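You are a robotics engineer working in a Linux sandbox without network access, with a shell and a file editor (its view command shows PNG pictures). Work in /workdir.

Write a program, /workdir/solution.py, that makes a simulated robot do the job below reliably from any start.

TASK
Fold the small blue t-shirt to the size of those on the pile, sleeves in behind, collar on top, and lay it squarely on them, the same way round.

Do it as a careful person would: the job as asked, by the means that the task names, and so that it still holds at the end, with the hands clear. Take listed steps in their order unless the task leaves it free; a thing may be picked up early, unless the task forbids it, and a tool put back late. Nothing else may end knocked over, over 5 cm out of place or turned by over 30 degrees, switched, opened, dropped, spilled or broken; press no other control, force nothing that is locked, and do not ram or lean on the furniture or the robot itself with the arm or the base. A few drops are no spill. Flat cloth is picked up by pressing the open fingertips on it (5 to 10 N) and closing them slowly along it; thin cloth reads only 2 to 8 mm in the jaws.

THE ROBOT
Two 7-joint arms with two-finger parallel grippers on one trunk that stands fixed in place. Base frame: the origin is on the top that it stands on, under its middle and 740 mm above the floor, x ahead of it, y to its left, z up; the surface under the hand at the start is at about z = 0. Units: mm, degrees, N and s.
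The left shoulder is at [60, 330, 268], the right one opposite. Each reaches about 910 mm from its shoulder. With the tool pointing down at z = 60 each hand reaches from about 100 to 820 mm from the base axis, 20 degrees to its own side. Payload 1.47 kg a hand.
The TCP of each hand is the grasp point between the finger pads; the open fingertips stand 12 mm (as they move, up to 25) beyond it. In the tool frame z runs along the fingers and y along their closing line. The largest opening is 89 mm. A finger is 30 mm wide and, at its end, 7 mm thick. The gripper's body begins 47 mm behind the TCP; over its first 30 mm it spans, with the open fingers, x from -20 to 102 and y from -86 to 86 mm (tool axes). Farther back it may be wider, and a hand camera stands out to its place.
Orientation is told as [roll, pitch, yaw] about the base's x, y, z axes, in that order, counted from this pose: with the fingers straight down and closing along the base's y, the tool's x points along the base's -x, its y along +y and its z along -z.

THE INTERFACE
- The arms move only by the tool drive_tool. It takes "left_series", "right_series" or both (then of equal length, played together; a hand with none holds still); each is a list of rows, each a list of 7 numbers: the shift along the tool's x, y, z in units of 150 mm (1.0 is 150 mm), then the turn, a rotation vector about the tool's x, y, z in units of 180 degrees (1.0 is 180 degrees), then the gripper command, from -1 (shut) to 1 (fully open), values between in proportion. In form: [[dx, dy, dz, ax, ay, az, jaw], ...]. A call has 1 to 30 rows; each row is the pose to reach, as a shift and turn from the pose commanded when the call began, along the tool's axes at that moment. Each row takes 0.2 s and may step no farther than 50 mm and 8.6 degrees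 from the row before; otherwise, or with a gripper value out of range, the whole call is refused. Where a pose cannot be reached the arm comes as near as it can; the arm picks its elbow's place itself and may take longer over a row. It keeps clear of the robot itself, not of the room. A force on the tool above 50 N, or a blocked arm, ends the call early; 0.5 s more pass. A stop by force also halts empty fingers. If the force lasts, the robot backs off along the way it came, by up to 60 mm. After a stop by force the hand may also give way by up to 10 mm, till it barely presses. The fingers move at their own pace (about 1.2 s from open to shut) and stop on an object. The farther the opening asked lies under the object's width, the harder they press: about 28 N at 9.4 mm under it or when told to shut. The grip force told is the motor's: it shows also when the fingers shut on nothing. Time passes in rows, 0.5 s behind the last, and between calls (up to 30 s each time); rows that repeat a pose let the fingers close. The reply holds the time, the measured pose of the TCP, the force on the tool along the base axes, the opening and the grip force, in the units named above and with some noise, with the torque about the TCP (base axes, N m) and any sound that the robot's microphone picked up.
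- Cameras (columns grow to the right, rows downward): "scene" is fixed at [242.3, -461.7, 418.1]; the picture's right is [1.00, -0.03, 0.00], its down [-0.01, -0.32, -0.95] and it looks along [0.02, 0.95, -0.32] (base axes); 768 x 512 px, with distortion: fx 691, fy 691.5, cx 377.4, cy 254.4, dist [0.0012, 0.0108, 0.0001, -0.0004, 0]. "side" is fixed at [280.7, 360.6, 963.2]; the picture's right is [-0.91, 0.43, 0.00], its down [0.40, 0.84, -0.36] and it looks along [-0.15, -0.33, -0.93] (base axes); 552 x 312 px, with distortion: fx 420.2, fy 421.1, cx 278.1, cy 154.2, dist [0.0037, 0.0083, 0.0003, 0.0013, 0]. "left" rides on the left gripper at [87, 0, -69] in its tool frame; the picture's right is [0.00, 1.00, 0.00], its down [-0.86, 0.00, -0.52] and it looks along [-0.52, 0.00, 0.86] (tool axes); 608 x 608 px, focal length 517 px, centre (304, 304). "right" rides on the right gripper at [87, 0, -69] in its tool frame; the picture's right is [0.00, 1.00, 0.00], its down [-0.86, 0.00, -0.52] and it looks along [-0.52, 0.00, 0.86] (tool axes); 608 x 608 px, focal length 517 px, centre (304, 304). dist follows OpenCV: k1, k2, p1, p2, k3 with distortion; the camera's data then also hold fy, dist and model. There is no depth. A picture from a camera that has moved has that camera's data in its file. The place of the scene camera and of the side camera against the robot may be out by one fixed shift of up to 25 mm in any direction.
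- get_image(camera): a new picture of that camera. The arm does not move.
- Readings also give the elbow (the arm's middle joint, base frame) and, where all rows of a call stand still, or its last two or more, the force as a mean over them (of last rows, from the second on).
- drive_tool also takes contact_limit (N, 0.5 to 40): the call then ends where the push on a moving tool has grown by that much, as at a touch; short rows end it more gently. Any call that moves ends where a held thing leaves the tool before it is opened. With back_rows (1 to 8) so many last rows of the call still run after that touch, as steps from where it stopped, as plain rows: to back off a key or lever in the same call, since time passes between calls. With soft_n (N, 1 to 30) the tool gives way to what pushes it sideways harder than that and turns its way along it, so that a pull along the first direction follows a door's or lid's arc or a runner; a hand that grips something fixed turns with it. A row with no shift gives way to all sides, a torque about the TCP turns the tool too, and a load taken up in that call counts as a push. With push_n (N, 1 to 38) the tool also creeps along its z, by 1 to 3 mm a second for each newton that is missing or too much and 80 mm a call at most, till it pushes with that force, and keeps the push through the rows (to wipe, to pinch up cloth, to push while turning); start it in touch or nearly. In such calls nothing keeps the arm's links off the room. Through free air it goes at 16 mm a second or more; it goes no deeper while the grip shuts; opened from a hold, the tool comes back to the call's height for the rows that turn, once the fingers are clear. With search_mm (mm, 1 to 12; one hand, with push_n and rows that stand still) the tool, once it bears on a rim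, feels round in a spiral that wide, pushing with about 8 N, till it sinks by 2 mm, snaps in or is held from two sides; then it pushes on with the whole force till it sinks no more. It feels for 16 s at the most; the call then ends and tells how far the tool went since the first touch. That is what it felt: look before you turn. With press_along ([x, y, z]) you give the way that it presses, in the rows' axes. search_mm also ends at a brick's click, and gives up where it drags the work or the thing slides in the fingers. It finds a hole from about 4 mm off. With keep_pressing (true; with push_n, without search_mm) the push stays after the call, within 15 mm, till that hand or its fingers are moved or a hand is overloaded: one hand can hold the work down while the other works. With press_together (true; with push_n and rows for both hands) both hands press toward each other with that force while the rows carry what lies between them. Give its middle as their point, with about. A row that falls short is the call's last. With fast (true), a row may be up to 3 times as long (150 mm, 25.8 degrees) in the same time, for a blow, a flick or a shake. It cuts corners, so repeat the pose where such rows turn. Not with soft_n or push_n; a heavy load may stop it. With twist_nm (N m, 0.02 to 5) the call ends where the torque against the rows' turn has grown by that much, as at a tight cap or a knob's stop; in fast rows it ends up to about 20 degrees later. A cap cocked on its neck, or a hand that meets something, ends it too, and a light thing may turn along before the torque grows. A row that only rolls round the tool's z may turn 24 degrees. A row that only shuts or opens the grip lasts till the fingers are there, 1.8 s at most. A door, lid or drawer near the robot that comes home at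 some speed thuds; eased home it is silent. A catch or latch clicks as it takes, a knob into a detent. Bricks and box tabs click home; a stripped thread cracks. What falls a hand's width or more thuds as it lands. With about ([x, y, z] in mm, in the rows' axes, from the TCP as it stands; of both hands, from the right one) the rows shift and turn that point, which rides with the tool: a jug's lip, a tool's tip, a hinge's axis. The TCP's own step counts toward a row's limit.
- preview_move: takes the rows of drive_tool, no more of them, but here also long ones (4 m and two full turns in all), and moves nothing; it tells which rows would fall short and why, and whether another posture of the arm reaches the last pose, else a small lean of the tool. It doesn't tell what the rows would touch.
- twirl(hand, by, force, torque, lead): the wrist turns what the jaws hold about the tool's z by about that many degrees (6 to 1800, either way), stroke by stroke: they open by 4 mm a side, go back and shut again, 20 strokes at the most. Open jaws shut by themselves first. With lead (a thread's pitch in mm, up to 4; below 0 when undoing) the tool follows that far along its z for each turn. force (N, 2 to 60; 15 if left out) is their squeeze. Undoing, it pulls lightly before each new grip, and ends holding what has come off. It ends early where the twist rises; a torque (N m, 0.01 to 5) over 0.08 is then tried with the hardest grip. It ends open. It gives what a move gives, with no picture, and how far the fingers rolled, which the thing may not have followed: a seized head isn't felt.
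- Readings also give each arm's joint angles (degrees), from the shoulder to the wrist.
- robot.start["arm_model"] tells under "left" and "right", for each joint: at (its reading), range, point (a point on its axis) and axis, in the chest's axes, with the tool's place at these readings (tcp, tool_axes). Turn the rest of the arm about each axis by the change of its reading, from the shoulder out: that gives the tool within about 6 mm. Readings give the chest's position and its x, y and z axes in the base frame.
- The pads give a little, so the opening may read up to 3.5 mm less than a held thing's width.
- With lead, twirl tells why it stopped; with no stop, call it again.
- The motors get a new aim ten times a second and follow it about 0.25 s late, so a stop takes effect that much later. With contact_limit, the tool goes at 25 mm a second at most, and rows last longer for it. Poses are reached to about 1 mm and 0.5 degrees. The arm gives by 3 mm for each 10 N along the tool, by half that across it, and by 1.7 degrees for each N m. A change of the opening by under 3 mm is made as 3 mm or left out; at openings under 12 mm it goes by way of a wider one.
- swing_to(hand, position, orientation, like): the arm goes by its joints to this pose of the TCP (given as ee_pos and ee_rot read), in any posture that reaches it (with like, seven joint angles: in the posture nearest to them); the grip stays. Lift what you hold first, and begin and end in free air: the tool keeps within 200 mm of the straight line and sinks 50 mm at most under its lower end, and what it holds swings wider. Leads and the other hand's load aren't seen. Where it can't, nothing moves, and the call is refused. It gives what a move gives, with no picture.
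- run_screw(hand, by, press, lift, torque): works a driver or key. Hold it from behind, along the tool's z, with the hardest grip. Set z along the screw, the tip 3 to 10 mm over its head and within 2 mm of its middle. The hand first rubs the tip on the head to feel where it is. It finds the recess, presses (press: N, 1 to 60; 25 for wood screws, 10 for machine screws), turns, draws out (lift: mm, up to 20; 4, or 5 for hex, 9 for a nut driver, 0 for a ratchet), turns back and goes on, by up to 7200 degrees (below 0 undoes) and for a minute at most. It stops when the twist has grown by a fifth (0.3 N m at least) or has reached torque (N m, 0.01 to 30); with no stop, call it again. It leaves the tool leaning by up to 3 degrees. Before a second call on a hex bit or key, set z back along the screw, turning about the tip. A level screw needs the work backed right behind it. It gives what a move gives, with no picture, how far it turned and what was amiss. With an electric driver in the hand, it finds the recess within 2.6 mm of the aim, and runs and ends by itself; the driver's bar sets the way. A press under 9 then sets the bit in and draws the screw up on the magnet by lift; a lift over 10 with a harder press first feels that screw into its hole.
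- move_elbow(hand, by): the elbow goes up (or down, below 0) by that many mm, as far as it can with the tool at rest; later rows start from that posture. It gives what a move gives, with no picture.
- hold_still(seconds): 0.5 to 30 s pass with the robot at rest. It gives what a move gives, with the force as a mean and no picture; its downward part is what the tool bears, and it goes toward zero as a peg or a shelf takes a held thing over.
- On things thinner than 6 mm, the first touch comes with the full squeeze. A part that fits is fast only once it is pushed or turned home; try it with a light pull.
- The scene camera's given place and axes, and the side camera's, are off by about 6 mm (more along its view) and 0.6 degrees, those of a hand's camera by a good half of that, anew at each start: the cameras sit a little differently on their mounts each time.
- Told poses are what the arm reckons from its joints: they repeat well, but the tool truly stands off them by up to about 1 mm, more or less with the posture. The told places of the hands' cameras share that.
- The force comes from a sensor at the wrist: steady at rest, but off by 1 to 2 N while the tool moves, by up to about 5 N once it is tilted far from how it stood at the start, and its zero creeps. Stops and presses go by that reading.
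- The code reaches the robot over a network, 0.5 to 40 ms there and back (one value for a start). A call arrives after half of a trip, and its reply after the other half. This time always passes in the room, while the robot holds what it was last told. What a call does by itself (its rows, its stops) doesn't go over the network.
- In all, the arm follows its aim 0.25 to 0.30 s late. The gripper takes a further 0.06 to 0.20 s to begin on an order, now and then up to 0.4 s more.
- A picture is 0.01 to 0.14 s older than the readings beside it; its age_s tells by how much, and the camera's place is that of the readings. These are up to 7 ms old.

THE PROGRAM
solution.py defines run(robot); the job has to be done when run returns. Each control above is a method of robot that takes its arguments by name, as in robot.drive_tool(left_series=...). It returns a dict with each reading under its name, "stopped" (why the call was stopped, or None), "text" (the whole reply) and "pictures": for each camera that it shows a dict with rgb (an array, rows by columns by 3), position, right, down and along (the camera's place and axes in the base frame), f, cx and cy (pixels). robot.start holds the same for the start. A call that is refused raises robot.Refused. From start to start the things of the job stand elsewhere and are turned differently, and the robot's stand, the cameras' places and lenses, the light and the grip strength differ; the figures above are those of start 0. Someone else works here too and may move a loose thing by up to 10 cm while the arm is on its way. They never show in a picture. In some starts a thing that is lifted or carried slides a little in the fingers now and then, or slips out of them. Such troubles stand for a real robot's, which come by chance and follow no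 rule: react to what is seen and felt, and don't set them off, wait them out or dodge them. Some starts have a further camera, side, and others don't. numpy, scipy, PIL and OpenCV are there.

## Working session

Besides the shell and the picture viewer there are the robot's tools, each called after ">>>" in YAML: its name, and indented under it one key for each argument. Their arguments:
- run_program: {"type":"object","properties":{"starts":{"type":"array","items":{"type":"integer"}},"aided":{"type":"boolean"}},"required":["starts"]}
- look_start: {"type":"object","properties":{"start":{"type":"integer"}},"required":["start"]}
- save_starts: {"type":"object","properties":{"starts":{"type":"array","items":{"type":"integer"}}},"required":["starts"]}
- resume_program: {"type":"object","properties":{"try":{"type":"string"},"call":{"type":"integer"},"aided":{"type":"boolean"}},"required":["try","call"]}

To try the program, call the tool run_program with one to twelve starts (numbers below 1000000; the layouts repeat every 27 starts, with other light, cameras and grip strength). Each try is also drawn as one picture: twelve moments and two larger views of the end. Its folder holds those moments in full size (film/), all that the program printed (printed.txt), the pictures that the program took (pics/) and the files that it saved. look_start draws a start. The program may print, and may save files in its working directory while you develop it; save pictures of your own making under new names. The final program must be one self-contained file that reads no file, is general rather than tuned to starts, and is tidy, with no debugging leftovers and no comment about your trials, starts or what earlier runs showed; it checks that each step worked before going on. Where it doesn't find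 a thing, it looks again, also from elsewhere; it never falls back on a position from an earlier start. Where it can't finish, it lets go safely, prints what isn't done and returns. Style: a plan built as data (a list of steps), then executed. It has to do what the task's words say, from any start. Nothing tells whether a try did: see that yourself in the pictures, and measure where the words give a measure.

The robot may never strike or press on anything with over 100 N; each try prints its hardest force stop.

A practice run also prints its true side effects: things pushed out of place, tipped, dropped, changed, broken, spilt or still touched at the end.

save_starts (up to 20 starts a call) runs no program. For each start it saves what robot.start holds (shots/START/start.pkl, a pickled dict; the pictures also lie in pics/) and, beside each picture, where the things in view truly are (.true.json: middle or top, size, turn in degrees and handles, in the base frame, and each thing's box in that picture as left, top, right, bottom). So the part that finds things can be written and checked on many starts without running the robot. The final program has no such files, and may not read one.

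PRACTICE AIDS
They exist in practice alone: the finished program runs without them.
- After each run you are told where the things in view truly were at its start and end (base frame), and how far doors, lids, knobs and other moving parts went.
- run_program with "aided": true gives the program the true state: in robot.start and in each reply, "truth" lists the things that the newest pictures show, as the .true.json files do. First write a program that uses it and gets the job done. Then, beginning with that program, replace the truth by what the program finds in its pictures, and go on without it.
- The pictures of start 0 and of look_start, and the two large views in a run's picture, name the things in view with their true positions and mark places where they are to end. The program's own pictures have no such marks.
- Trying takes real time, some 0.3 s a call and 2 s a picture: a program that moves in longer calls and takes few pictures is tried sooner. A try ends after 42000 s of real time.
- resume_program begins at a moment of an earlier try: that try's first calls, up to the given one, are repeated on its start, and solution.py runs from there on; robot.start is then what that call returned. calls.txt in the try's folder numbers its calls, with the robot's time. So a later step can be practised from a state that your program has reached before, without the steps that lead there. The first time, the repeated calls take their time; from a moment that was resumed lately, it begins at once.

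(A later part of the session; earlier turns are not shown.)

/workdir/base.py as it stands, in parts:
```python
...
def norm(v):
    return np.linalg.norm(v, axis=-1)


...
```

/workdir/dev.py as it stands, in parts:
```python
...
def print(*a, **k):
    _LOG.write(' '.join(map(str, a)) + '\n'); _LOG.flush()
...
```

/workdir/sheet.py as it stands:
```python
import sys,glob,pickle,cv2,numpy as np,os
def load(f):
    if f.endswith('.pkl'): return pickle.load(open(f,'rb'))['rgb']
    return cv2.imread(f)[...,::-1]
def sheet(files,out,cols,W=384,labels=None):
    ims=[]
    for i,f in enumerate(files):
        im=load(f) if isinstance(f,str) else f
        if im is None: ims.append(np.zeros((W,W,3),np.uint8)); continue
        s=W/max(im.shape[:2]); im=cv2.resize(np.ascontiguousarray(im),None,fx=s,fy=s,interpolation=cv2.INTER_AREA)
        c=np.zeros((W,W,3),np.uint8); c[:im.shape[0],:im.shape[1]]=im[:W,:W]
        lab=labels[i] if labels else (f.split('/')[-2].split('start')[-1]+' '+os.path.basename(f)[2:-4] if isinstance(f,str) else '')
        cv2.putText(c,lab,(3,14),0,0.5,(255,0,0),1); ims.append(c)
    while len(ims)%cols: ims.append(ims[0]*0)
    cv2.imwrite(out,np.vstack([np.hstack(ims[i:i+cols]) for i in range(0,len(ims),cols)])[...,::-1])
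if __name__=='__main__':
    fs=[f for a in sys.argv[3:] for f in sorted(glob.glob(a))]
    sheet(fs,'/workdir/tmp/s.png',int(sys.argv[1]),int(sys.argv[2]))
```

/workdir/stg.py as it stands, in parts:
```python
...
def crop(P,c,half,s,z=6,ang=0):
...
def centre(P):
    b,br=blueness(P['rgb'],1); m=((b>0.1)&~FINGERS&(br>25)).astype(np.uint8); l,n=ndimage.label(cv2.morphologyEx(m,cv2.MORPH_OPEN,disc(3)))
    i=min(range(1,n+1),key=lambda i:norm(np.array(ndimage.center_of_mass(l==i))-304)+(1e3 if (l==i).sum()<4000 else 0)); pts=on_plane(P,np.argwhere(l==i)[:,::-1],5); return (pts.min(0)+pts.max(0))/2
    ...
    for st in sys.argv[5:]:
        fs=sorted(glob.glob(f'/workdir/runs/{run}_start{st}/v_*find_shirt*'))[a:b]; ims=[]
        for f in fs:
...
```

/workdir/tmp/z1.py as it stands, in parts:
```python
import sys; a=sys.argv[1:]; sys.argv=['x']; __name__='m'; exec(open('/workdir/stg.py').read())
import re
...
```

View /workdir/start0/pics/000_scene.png

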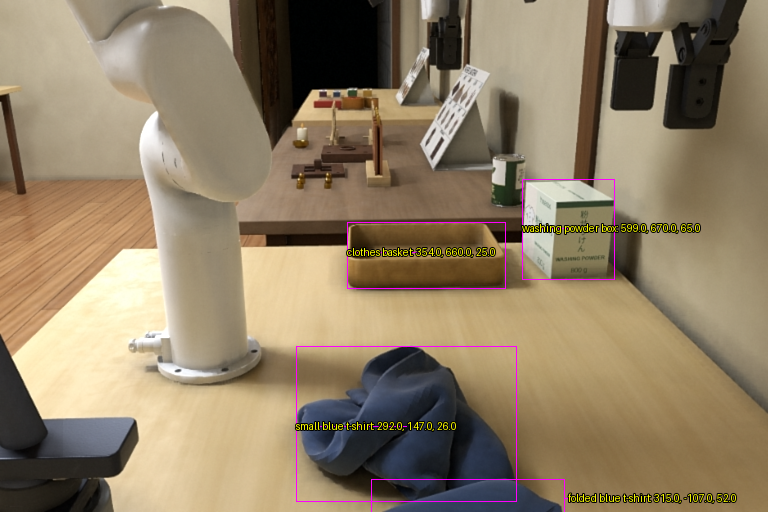

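```bash
cd /workdir && rm -f tmp/s.png && python3 stg.py 011 0 6 0.55 18 24 12 21 && cat tv.py mv.py | head -60; cat tmp/t5.py; cat tmp/p3.py
```

```text
import sys,glob,pickle,numpy as np,cv2
from sheet import *
def project(P, X):
    d = np.asarray(X, float) - P['position']; z = d @ P['along']
    return np.stack([P['cx'] + P['f'] * (d @ P['right']) / z, P['cy'] + P.get('fy', P['f']) * (d @ P['down']) / z], -1)
def ann(f,gamma=0.7,flip=False):
    P=pickle.load(open(f,'rb')); im=(255*(P['rgb']/255.)**gamma).astype(np.uint8)
    fl=P['down'][2]>0.5
    if fl: im=np.ascontiguousarray(im[::-1,::-1])
    for t in P.get('truth') or []:
        if t['name'].startswith('small'):
            for p,l in zip(t['own_corners']+[t['neck']],['h','H','s','S','N']):
                u=project(P,p).astype(int)
                if fl: u=np.array(im.shape[1::-1])-1-u
                cv2.circle(im,tuple(map(int,u)),3,(255,255,0),-1); cv2.putText(im,l,(int(u[0])+4,int(u[1])),0,0.6,(255,80,80),2)
    return im
if __name__=='__main__':
    fs=[f for a in sys.argv[3:] for f in sorted(glob.glob(a))]
    sheet([ann(f) for f in fs],'/workdir/tmp/s.png',int(sys.argv[1]),int(sys.argv[2]),[f.split('/')[-2].split('start')[-1]+' '+f.split('/')[-1][2:-4] for f in fs])
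"""mv.py COLS x0 x1 y0 y1 scale files: metric top maps"""
import sys,glob,pickle
exec(open('/workdir/base.py').read())
def metric(P,x0,x1,y0,y1,s,z=5,truth=True):
    v,u=np.indices((int((x1-x0)*s),int((y1-y0)*s)))
    X=np.dstack([x1-v/s,y1-u/s,u*0+z]); im=cv2.remap(P['rgb'],project(P,X).astype(np.float32),None,cv2.INTER_CUBIC)
    im=(255*np.clip(im/255.*1.25,0,1)**0.8).astype(np.uint8)
    for x in range(int(np.ceil(x0/50)*50),int(x1),50):
        cv2.putText(im,str(x),(0,int((x1-x)*s)+4),0,0.4,(200,0,0),1)
        for y in range(int(np.ceil(y0/50)*50),int(y1),50): cv2.circle(im,(int((y1-y)*s),int((x1-x)*s)),1,(255,0,0),-1)
    for y in range(int(np.ceil(y0/50)*50),int(y1),50): cv2.putText(im,str(y),(int((y1-y)*s)-12,im.shape[0]-3),0,0.4,(200,0,0),1)
    for t in (P.get('truth') or []) if truth else []:
        if t['name'].startswith('small'):
            for p,l in zip(t['own_corners']+[t['neck']],'hHsSN'):
                q=(int((y1-p[1])*s),int((x1-p[0])*s)); cv2.circle(im,q,2,(255,255,0),-1); cv2.putText(im,l,(q[0]+3,q[1]),0,0.45,(255,255,0),1)
    return im
if __name__=='__main__':
    cols=int(sys.argv[1]); a=list(map(float,sys.argv[2:7])); fs=[f for g in sys.argv[7:] for f in sorted(glob.glob(g))]
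    ims=[metric(pickle.load(open(f,'rb')),*a) for f in fs]
    for im,f in zip(ims,fs): cv2.putText(im,f.split('/')[-2]+' '+f.split('/')[-1][2:5],(40,14),0,0.5,(255,0,0),1)
    while len(ims)%cols: ims.append(ims[0]*0)
    cv2.imwrite('/workdir/tmp/s.png',np.vstack([np.hstack(ims[i:i+cols]) for i in range(0,len(ims),cols)])[...,::-1])
"""Offline dry run with a drawn shirt that follows the steps."""
import os,sys,time; sys.path.insert(0,'/workdir')
exec(open('/workdir/tmp/p1.py').read().split("if __name__")[0])
os.chdir('/workdir/tmp')
from fake import Fake
exec(open('/workdir/solution.py').read())
J={}
_init=Job.__init__
def init(self,r): _init(self,r); J['j']=self; J['stage']=0
Job.__init__=init
def hook(name):
    f=getattr(Job,name)
    def g(self,*a,**k):
        r=f(self,*a,**k); J['stage']+=1; return r
    setattr(Job,name,g)
hook('put_down')
src=pickle.load(open('/workdir/runs/007_start24/v_003_run_left.pkl','rb')); sv=View(src,8); heap=outline(min(patches(sv.cloth,9000),key=lambda p:norm(GRID[p].mean(0)-[325,50])))-[325,50]
s1=pickle.load(open('/workdir/runs/007_start24/v_015_look_left.pkl','rb')); laid=Frame((260+417,113),0).from_table(outline(patches(View(s1,5).cloth,9000)[0]))
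def draw(st):
    room,pf,T=truth_room(st); w=WALL.get(st,782); yb=YB[st]; c=np.array(T['own_corners'])[:,:2]; ang=heading(np.array(T['neck'][:2])-T['centre'][:2])-80.5
    def pics(s,P,h):
        im=np.full((608,608,3),(190,165,115),np.uint8)
        def poly(pts,z,col): cv2.fillPoly(im,[np.clip(project(P,np.c_[pts,np.full(len(pts),z)]),-3000,3000).astype(np.int32)],col)
        poly(rect((w-306,yb),250,200,0),30,(120,90,40)); poly(rect((w,0),20,3000,0),0,(20,20,20)); poly(rect((w-61,yb+10),100,160,0),0,(250,250,250))
        B=(55,70,110); k=J["stage"]; f=J["j"].sites.get(0)
        circ=np.array([0,143])+32*toward(np.arange(0,360,20))
        for z in(0,30,62): poly(pf.to_table([(94,0),(94,229),(-94,229),(-94,0)]),z,B)
        poly(pf.to_table(circ),62,(220,220,215))
        if k==0: poly(turned(heap,ang)+T['centre'][:2],8,B)
        elif k==1: poly(f.to_table(laid),4,B)
        elif k<6:
            S=resample(SHAPE,4)
            if k>=3: S[:,0]=np.minimum(S[:,0],90-12*S[:,1]/445)
            if k>=4: S[:,0]=np.maximum(S[:,0],-90+12*S[:,1]/445)
            if k>=5: S[:,1]=np.minimum(S[:,1],215)
            poly(f.to_table(S),4,B)
        return im
    return pics
for st in map(int,sys.argv[1:]):
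    F=Fake(st,draw(st)); t=time.time(); _LOG=open(f'log{st}.txt','w'); VAR.clear(); run(F); _LOG.flush()
    L=open(f'log{st}.txt').read().split('\n'); builtins.print(st,f"cpu {time.time()-t:.0f} sim {F.st['time_s']:.0f}",' '.join(l.split()[0]+':'+(l.split()[-1][:5] if l[:3] in('TIP','HEM','LAY') else l.split()[1]) for l in L if l[:4] in('TIPS','HEM ','LAY ','FIT ','STAC','CRAS')),[l for l in L if l[:4]=='SITE'])
exec(open('/workdir/tmp/p1.py').read().split("if __name__")[0])
LEANS=np.vstack([[0,0]]+[s*toward(np.arange(0,360,45)) for s in eval(sys.argv[1])]); RIDGE_LEANS=np.linspace(-30,30,len(LEANS))
for s in range(27):
    room,pf,T=truth_room(s); pf=Frame(pf.origin-6*toward(pf.angle),pf.angle); out=[]; z=62; hang=187
    for short in (0,40,80,120,160):
        course=[(-10-short,z+hang+40),(-short,z+hang-5),(0.55*hang-short,z+0.5*hang),(hang-short,z+22)]
        P={h:pf.path([(SIDE[h]*68,v,zz) for v,zz in course],90) for h in HANDS}
        held={h:changed(P[h][0],spin=pf.angle+90*SIDE[h]) for h in HANDS}
        sp,paths=room.fit(P,held); out.append(f"{sp:4.0f}/{room.ease_along(paths):3.0f}")
        if short==0: le=[np.round(paths[h][-1][4:6]).astype(int).tolist() for h in HANDS]
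    course=[(215,z+hang+40),(205,z+hang-5),(205-0.55*hang,z+0.5*hang),(28,z+22)]
    P={h:pf.path([(SIDE[h]*68,v,zz) for v,zz in course],90) for h in HANDS}; sp,paths=room.fit(P,held)
    print(s,pf.to_table((0,108)),round(pf.angle),' '.join(out),le,'| collar-held',f"{sp:4.0f}/{room.ease_along(paths):3.0f}")
```

View /workdir/tmp/s.png

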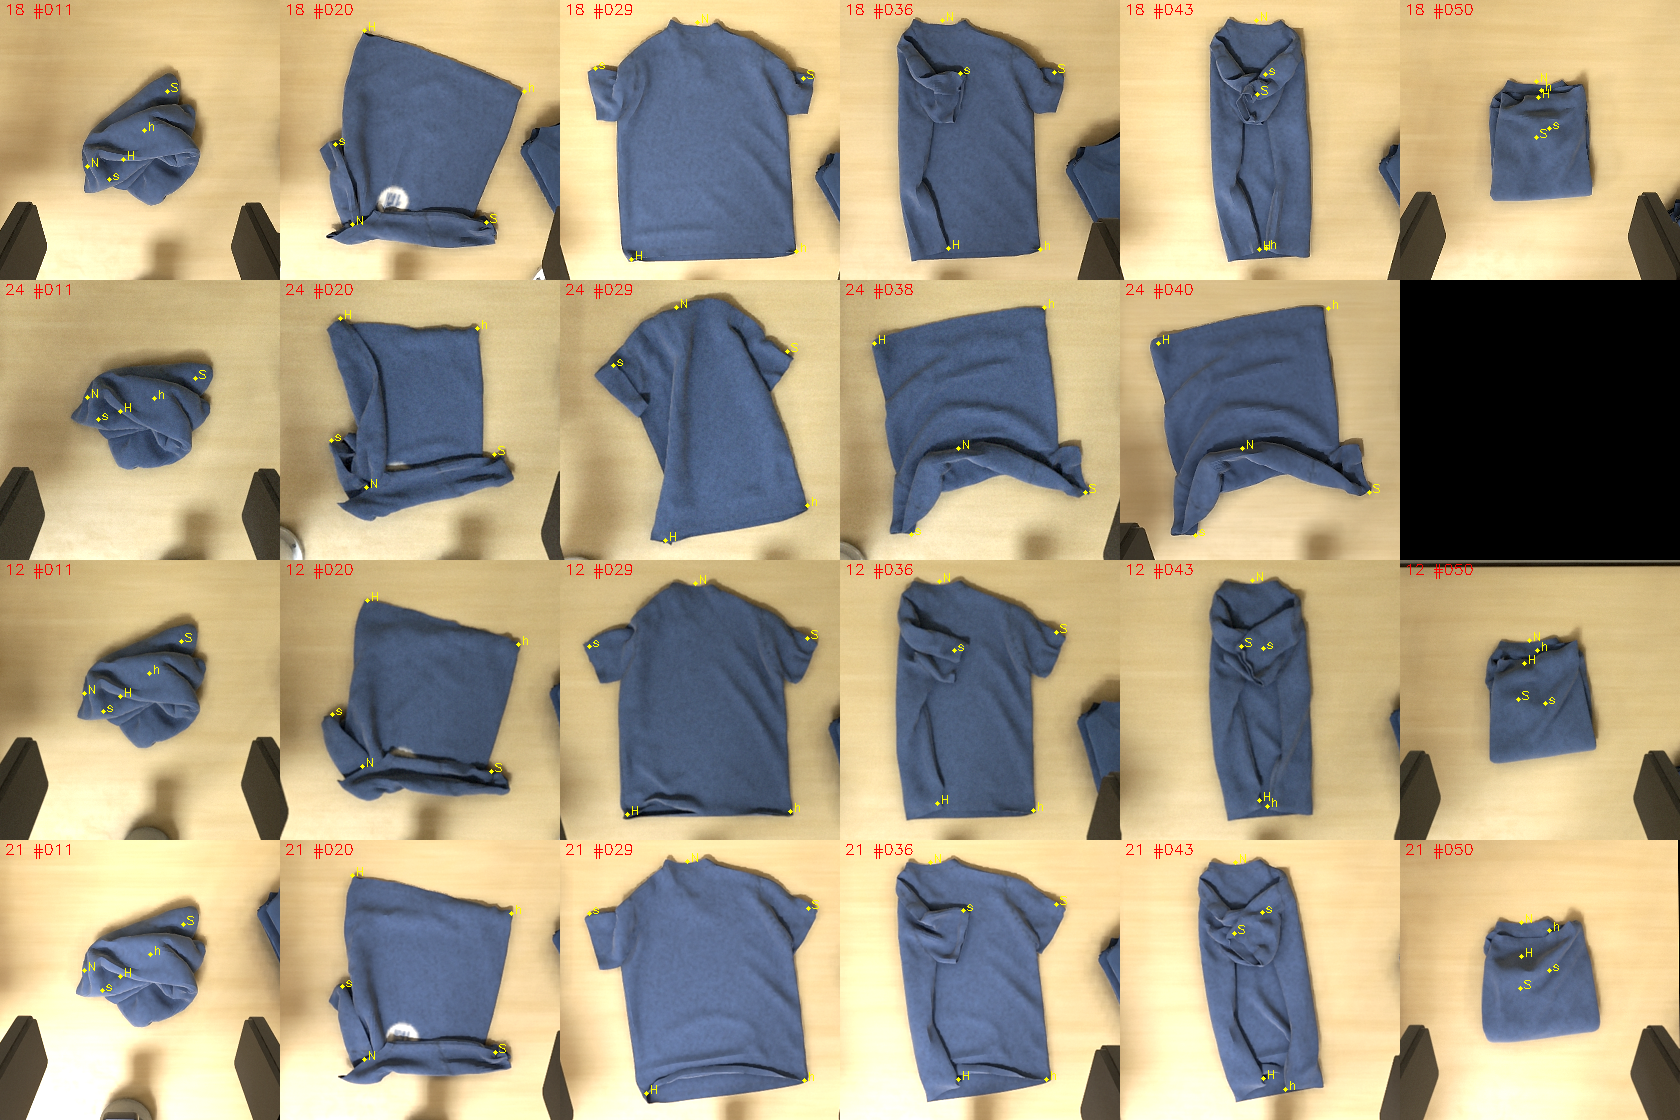

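```bash
cd /workdir && python3 - <<'E'
import pickle
P=pickle.load(open('runs/011_start18/v_007_find_pile_right.pkl','rb'))
for t in P['truth']: print(t)
E
cat tmp/p1.py; cat tmp/p2.py; cat fake.py; time python3 tmp/p3.py "(13,27,42,55,68)"
```

```text
{'name': 'small blue t-shirt', 'centre': [321.0, 2.0, 26.0], 'corners': [[448.0, -41.0, 7.0], [308.0, 116.0, 8.0], [205.0, -11.0, 5.0], [296.0, -95.0, 31.0]], 'top_z': 73.0, 'own_corners': [[340.0, 3.0, 1.0], [286.0, 42.0, 1.0], [251.0, 66.0, 5.0], [411.0, -38.0, 1.0]], 'lies_open': 0.24, 'neck': [274.0, 107.0, 1.0]}
{'name': 'folded blue t-shirt', 'centre': [290.0, -366.0, 52.0], 'size': [189.0, 229.0, 21.0], 'yaw': -65.0, 'tilt': 0, 'foot_top_z': [42.0, 62.0]}
{'name': 'folded blue t-shirt', 'centre': [292.0, -364.0, 31.0], 'size': [189.0, 229.0, 21.0], 'yaw': -64.0, 'tilt': 0, 'foot_top_z': [18.0, 43.0]}
{'name': 'folded blue t-shirt', 'centre': [290.0, -371.0, 10.0], 'size': [189.0, 229.0, 21.0], 'yaw': -66.0, 'tilt': 0, 'foot_top_z': [-2.0, 22.0]}
import sys,glob,pickle,time,json
exec(''.join(open('/workdir/'+f).read() for f in('base.py','top.py','plan.py','folds.py')))
np.set_printoptions(precision=0,suppress=True)
YB=dict(zip([0,1,2,3,4,5,6,7,8,9,10,11,12,13,14,15,16,17,18,19,20,21,22,23,24,25,26],[660,460,310,510,310,760,610,610,510,660,310,710,460,610,610,510,660,410,510,460,610,410,510,660,510,310,610]))
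WALL={0:686,1:734,6:734,12:734,19:734,15:588}
def rect(c,l,w,a): return np.array(c)+np.array([turned([sx*l/2,sy*w/2],a) for sx,sy in((1,1),(1,-1),(-1,-1),(-1,1))])
def truth_room(s):
    T=json.load(open(f'/workdir/shots/{s}/pics/000_scene.true.json'))['things']
    for c in('left','right','side'):
        try: T+=json.load(open(f'/workdir/shots/{s}/pics/000_{c}.true.json'))['things']
        except: pass
    p=max((t for t in T if t['name'].startswith('folded')),key=lambda t:t['centre'][2]); yaw=[v for k,v in p.items() if 'yaw' in k or 'turn' in k][0]
    w=WALL.get(s,782); yb=YB[s]; X,Y=GRID[...,0],GRID[...,1]
    top=(X<w-12)&(X>0)&(Y<yb+110)&(Y>yb-1260)&~filled(rect((w-306,yb),260,210,0))&~filled(rect((w-61,yb+10),110,170,0))
    for b,r in(((60,330),72),((60,-330),72),((0,0),70)): top&=norm(GRID-b)>r
    pile=filled(rect(p['centre'][:2],239,199,yaw+90))
    return Room(top,pile,62),Frame(np.array(p['centre'][:2])+114*toward(yaw+90),yaw+90),T[0]
if __name__=='__main__':
    FOOT=np.vstack([resample(SHAPE*[0.94,1],40),[(u,v) for u in(-70,70) for v in(100,220,340)]])
    for s in (0,5,7,9,11,13,15,16,23,26,2,8):
        room,pile,_=truth_room(s); t=time.time()
        f=room.site(FOOT,lambda f:folding_merit(room,f),np.arange(-90,91,15))
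        print(s,f.origin,round(f.angle),'hem',f.to_table((0,445)),'foot',round(sample(room.free,f.to_table(FOOT)).min()),np.array(folding_merit(room,f)),round(time.time()-t,1))
"""site planner on real survey pictures"""
import sys,glob,pickle,re,time
VAR={}
for f in 'base top plan folds job'.split(): exec(open(f'/workdir/{f}.py').read())
np.set_printoptions(precision=0,suppress=True,linewidth=200)
def room_of(d):
    fs=sorted(glob.glob(d+'/v_*.pkl')); P=[pickle.load(open(f,'rb')) for f in fs]
    views=[View(p,0) for p in P if p['position'][2]>600][:3]
    cloth=np.any([v.cloth for v in views],axis=0)&np.all([v.cloth|~v.seen for v in views],axis=0)
    top=bare_top(views,cloth)
    for p in P:
        if p['position'][2]<600:
            v=View(p,57); pl=[Pile(v,q,57) for q in patches(v.cloth,6000) if v.whole(q)]; pl=[q for q in pl if q.logo is not None and q.fullness>0.85]
            if pl: break
    return Room(top,filled(pl[0].corners(5)),62),pl[0]
if __name__=='__main__':
  for d in sys.argv[2:]:
    try: room,pile=room_of(d)
    except Exception as e: print(d,'fail',e); continue
    out=[]
    for a in eval(sys.argv[1]):
        t=time.time(); f=room.site(FOOTPRINT,lambda f:folding_merit(room,f),a+np.arange(-60,61,15))
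        out.append(f"{f.origin} {f.angle:.0f} foot {sample(room.free,f.to_table(FOOTPRINT)).min():.0f} {np.array(folding_merit(room,f))} {time.time()-t:.1f}s")
    print(d.split('start')[-1],'wall',room.wall,pile.middle,round(pile.frame.angle),' | '.join(out))
"""Kinematic stand-in for the robot: checks rows and reach offline; pictures come from a callback."""
import pickle, json, glob, numpy as np, cv2
from scipy.spatial.transform import Rotation as Rot
R0=np.diag([-1.,1,-1])
class Fake:
    class Refused(Exception): pass
    def __init__(s, start, pics=None):
        s.start=pickle.load(open(f'/workdir/shots/{start}/start.pkl','rb'))
        s.start['truth']=json.load(open(f'/workdir/shots/{start}/pics/000_scene.true.json'))['things']
        s.st={k:v for k,v in s.start.items() if k not in('pictures','arm_model')}; s.st['text']=''; s.pics=pics
        s.p={h:np.array(s.st[h+'_ee_pos']) for h in('left','right')}; s.R={h:Rot.from_euler('xyz',s.st[h+'_ee_rot'],degrees=True).as_matrix()@R0 for h in s.p}
        s.trace=[]
    def drive_tool(s,left_series=None,right_series=None,**k):
        f=3 if k.get('fast') else 1
        if left_series and right_series: assert len(left_series)==len(right_series)
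        n=len(left_series or right_series); assert 1<=n<=30
        if k.get('contact_limit'): left_series=left_series[:3]; right_series=right_series[:3]; n=len(left_series)
        s.st['stopped']='touch' if k.get('contact_limit') else None
        tr=[{h:(s.p[h],s.R[h]) for h in s.p} for _ in range(n)]
        for h,rows in(('left',left_series),('right',right_series)):
            if not rows: continue
            a=np.array(rows); prev=np.zeros(7)
            for i,r in enumerate(a):
                assert np.linalg.norm(r[:3]-prev[:3])*150<=50*f, 'step'
                assert np.degrees((Rot.from_rotvec(prev[3:6]*np.pi).inv()*Rot.from_rotvec(r[3:6]*np.pi)).magnitude())<=8.6*f,'turn'
                assert -1<=r[6]<=1; prev=r
                tr[i][h]=(s.p[h]+s.R[h]@r[:3]*150,s.R[h]@Rot.from_rotvec(r[3:6]*np.pi).as_matrix())
            s.p[h],s.R[h]=tr[-1][h]
            if k.get('push_n') and s.p[h][2]<60: s.p[h]=np.r_[s.p[h][:2],26.]
            s.st[h+'_ee_pos']=s.p[h].round(1).tolist(); s.st[h+'_ee_rot']=Rot.from_matrix(s.R[h]@R0).as_euler('xyz',degrees=True).tolist()
            s.st[h+'_opening']=max(3.,(a[-1,6]+1)*44.5); m=1 if h=='left' else -1; s.sp=getattr(s,'sp',{}); b=np.degrees(np.arctan2(s.p[h][1]-330*m,s.p[h][0]-60)); q=s.sp.get(h,None)
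            if q is None: q=np.degrees(np.arctan2(s.start[h+'_ee_pos'][1]-330*m,s.start[h+'_ee_pos'][0]-60))+m*s.start[h+'_joint angles'][6]
            for t in tr: y=np.degrees(np.arctan2(t[h][1][1,1],t[h][1][0,1]))+90; q+=(y-q+180)%360-180
            s.sp[h]=q; s.st[h+'_joint angles']=[0]*6+[m*(q-b)]
        s.trace+=tr; s.st['time_s']+=0.5+0.2*n
        return dict(s.st)
    def hold_still(s,seconds): return dict(s.st)
    def camera(s,h):
        R=s.R[h]; return dict(position=s.p[h]+R@[87,0,-69],right=R[:,1],down=R@[-.8564,0,-.5164],along=R@[-.5164,0,.8564],f=516.9,cx=304.,cy=304.)
    def get_image(s,camera):
        if camera in s.p: P=s.camera(camera); P['rgb']=s.pics(s,P,camera)
        else: P=s.start['pictures'][camera]
        return dict(s.st,pictures={camera:P})
0 [ 315. -107.] 20    9/ 24   18/ 24   23/ 24   24/ 24   22/ 24 [[0, 0], [-9, 9]] | collar-held   14/ 24
1 [ 369. -292.] 18   12/ 24   15/ 24   16/ 24   18/ 24   15/ 24 [[0, 0], [0, 13]] | collar-held   13/ 24
2 [ 228. -549.] 21 -112/-93  -50/ -9  -26/ 13   -7/ 24   -5/ 24 [[48, -48], [0, 0]] | collar-held  -61/-18
3 [ 378. -311.] -13   18/ 23   14/ 23   14/ 24   11/ 24    8/ 24 [[0, 0], [-9, 9]] | collar-held   17/ 23
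4 [ 276. -517.] -15   -0/ 17  -23/ -6  -47/-30  -72/-55  -99/-82 [[-30, -30], [0, 0]] | collar-held   -1/ 16
5 [231.   9.] -27  -11/ 24    2/ 24    9/ 24   17/ 24   24/ 24 [[0, 0], [-19, 19]] | collar-held   -3/ 24
6 [ 335. -256.] 12   16/ 21   21/ 24   22/ 24   22/ 24   18/ 24 [[0, 0], [-9, 9]] | collar-held   20/ 24
7 [ 336. -209.] -19   21/ 24   18/ 24   18/ 24   14/ 24   14/ 24 [[0, 0], [-13, 0]] | collar-held   24/ 24
8 [ 448. -291.] -23   14/ 24   11/ 24    8/ 24  -13/  4  -50/-33 [[0, 0], [0, 0]] | collar-held   17/ 24
9 [ 435. -130.] -21   22/ 24   18/ 24   18/ 24   14/ 24   11/ 24 [[0, 0], [0, 0]] | collar-held   24/ 24
10 [ 232. -480.] 1  -23/-15   10/ 22   11/ 24   11/ 24    8/ 24 [[-9, -9], [0, 0]] | collar-held  -11/  4
11 [410. -46.] -3   24/ 24   24/ 24   22/ 24   18/ 24   15/ 24 [[0, 0], [0, 0]] | collar-held   24/ 24
12 [ 290. -360.] 13   -1/ 23   10/ 24   13/ 22   17/ 24   18/ 23 [[-30, -30], [0, 13]] | collar-held    7/ 23
13 [ 444. -165.] 17   22/ 24   22/ 23   21/ 24   15/ 24    9/ 22 [[0, 0], [0, 0]] | collar-held   24/ 24
14 [ 290. -307.] 25   -9/ 26    0/ 24    4/ 24    7/ 24   11/ 24 [[-27, 0], [0, 13]] | collar-held   -2/ 24
15 [ 280. -231.] -9   17/ 24   20/ 23   21/ 22   15/ 24   -4/ 13 [[0, 0], [-27, 0]] | collar-held   22/ 24
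16 [ 418. -180.] 21   20/ 24   22/ 24   22/ 24   18/ 24   15/ 24 [[0, 0], [0, 0]] | collar-held   21/ 24
17 [ 412. -370.] 5   14/ 24   14/ 24   14/ 24   11/ 24    5/ 23 [[-9, -9], [0, 0]] | collar-held   17/ 24
18 [ 290. -366.] 25  -13/ 21   -1/ 24    2/ 16    6/ 20    7/ 24 [[-30, -30], [0, 0]] | collar-held   -8/ 23
19 [ 278. -275.] 1   17/ 23   21/ 24   21/ 24   18/ 24   18/ 24 [[0, 0], [-27, 0]] | collar-held   19/ 21
20 [ 236. -215.] -65  -41/ 10  -30/ 11  -19/ 21   -5/ 23    9/ 24 [[0, 0], [9, -9]] | collar-held  -49/ -5
21 [ 349. -353.] 23    1/ 22    4/ 24    7/ 24   11/ 24   14/ 20 [[-9, -9], [0, 0]] | collar-held    3/ 17
22 [ 367. -391.] 15   10/ 24    9/ 24   13/ 24   14/ 24   14/ 24 [[-9, -9], [0, 0]] | collar-held   10/ 23
23 [ 464. -137.] -11   22/ 24   18/ 24   18/ 24   11/ 24    4/ 24 [[0, 0], [0, 0]] | collar-held   24/ 24
24 [ 363. -308.] 13   16/ 21   17/ 22   18/ 24   18/ 24   17/ 24 [[0, 0], [0, 13]] | collar-held   18/ 24
25 [ 349. -503.] 23   -8/ 23   -6/ 24   -3/ 24   -1/ 24    2/ 24 [[0, -42], [0, 0]] | collar-held   -8/ 24
26 [ 312. -250.] 8   18/ 24   21/ 24   22/ 24   22/ 24   18/ 24 [[0, 0], [-13, 0]] | collar-held   23/ 24
real	0m5.179s
user	0m4.867s
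sys	0m0.442s
```

```bash
cd /workdir && rm -f tmp/s.png && python3 tv.py 3 520 "runs/011_start18/v_052*" "runs/011_start21/v_0[56]*stack*" "runs/011_start8/v_0[56]*stack_scene*"; ls runs/011_start21 runs/011_start8 | grep stack; grep -h -A1 "pinch n=5" runs/011_start21/log.txt | tail -2 | cut -c1-200
```

```text
v_058_stack_scene.pkl
v_062_stack_right.pkl
v_063_stack_scene.pkl
v_057_stack_scene.pkl
v_061_stack_right.pkl
v_062_stack_scene.pkl
#55 [2572s t=111.6] pinch n=5 r:[371 17 30.0] [0 -0 95] F[-0.6, -0.8, 6.7] o4.4 g27.6
      T [544 1 11] [498 57 12] [474 4 10] [441 56 20] [563 54 2] 0.26 47.0 q [40 -39 -20 105 -13 112 19] [-62 -60 103 124 70 64 88]
```

View /workdir/tmp/s.png

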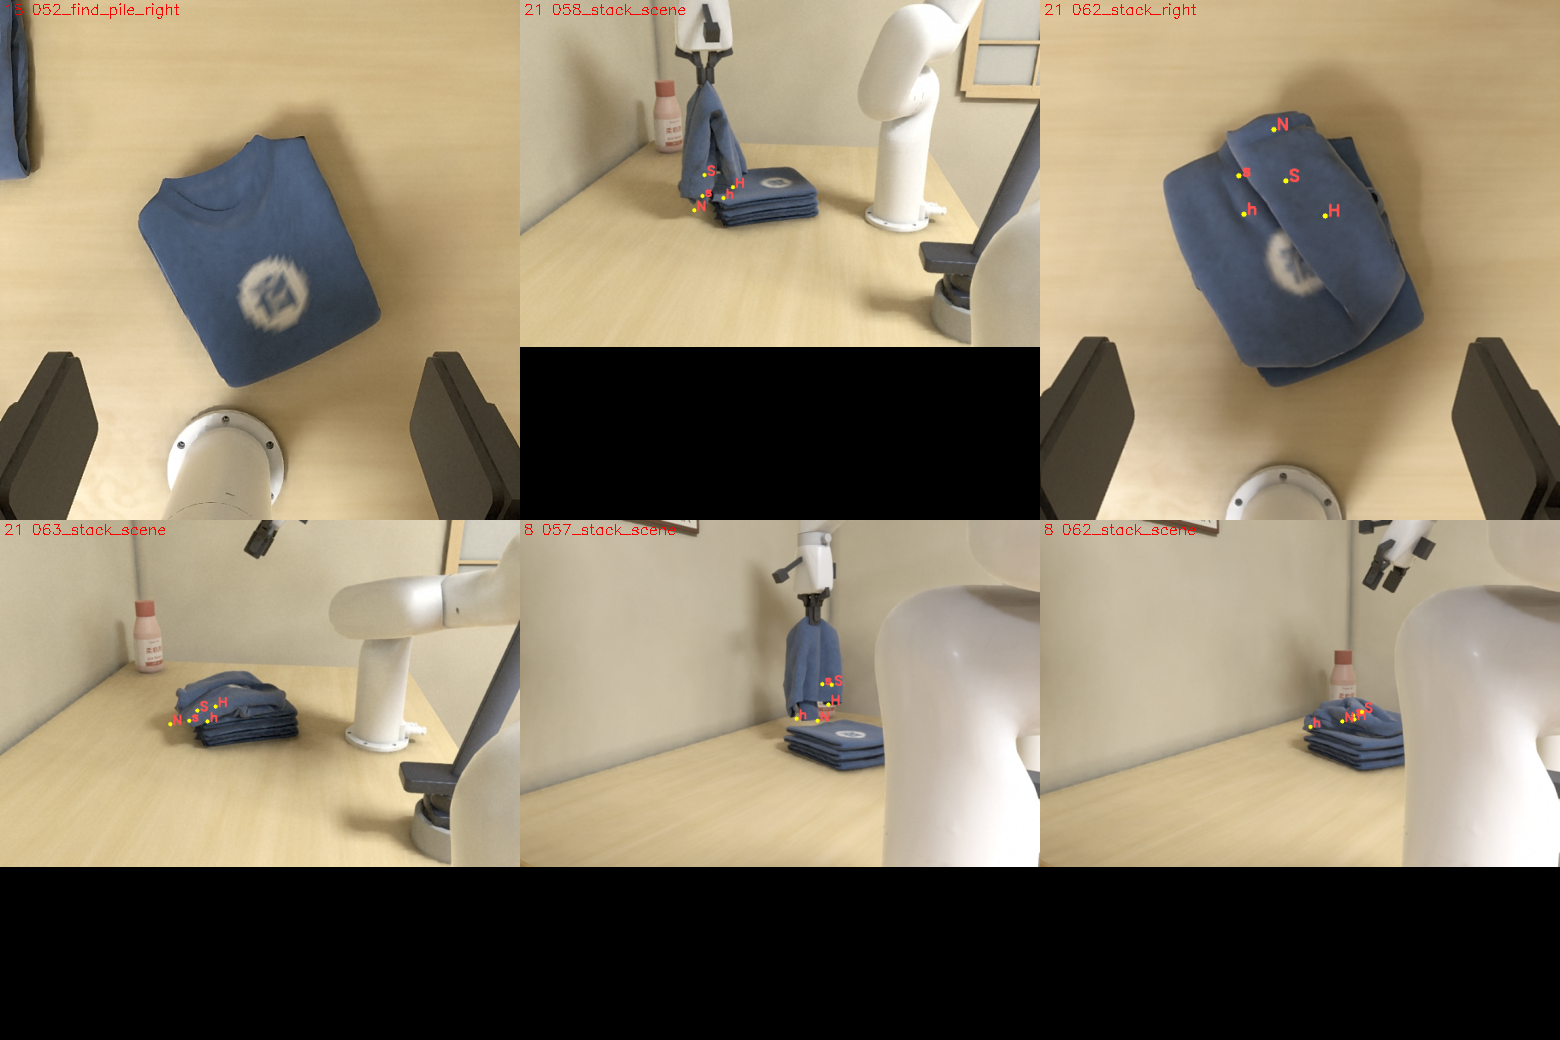

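```bash
cd /workdir && cat > tmp/q1.py <<'E'
import re,glob,numpy as np
for d in sorted(glob.glob('/workdir/runs/01[01]_start*')):
    L=open(d+'/log.txt').read().split('\n')
    i=[k for k,l in enumerate(L) if l.startswith('TIPS')]
    if not i: continue
    i=i[0]; lays=[l for l in L if l.startswith('LAY ')]; st=[l for l in L if l.startswith('STATE')]
    pin=[l for l in L[i:] if ' pinch n=5' in l][0]; k=[k for k,l in enumerate(L) if l.startswith('LAY ')][0]
    T=lambda l:np.array([[float(x) for x in g.split()] for g in re.findall(r'\[([^\]]*)\]',l)[:5]])
    T0=T([l for l in L[i:] if l.strip().startswith('T [')][0])
    P=np.array([[float(x) for x in g.split()] for g in re.findall(r'[lr]:\[([^\]]*)\] \[([^\]]*)\]',pin)[0][:1]+re.findall(r'[lr]:\[([^\]]*)\] \[([^\]]*)\]',pin)[1][:1]])
    ax=(T0[4]-T0[3])[:2]; ax/=np.linalg.norm(ax); B=np.array([ax,[-ax[1],ax[0]]])
    hang=T(L[k-1]); 
    print(d[-11:],'N grip',np.round(B@(P[0]-T0[4])[:2]),'S grip',np.round(B@(P[1]-T0[3])[:2]),'z',P[:,2],'o',re.findall(r' o([\d.]+)',pin),lays[0].split()[1:3],'hang z',hang[:,2],'2nd',lays[1].split()[1:3] if len(lays)>1 else None, st[2].split('misfit')[1] if len(st)>2 else None)
E
python3 tmp/q1.py; rm -f tmp/s.png; python3 - <<'E'
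import sys,glob,pickle
sys.argv=['x']; exec(open('/workdir/stg.py').read().split("if __name__")[0])
ims=[]
for d in sorted(glob.glob('/workdir/runs/01[01]_start*')):
    fs=sorted(glob.glob(d+'/v_*find_shirt*'))
    if len(fs)<2: continue
    P=pickle.load(open(fs[1],'rb')); im=crop(P,centre(P),(230,230),0.55); cv2.putText(im,d[-11:],(4,14),0,0.5,(255,0,0),1); ims.append(im)
while len(ims)%6: ims.append(ims[0]*0)
cv2.imwrite('/workdir/tmp/s.png',np.vstack([np.hstack(ims[i:i+6]) for i in range(0,len(ims),6)])[...,::-1])
E
```

```text
Traceback (most recent call last):
  File "/workdir/tmp/q1.py", line 13, in <module>
    print(d[-11:],'N grip',np.round(B@(P[0]-T0[4])[:2]),'S grip',np.round(B@(P[1]-T0[3])[:2]),'z',P[:,2],'o',re.findall(r' o([\d.]+)',pin),lays[0].split()[1:3],'hang z',hang[:,2],'2nd',lays[1].split()[1:3] if len(lays)>1 else None, st[2].split('misfit')[1] if len(st)>2 else None)
                                                                                                                                                                         ~~~~^^^^^
IndexError: too many indices for array: array is 1-dimensional, but 2 were indexed
```

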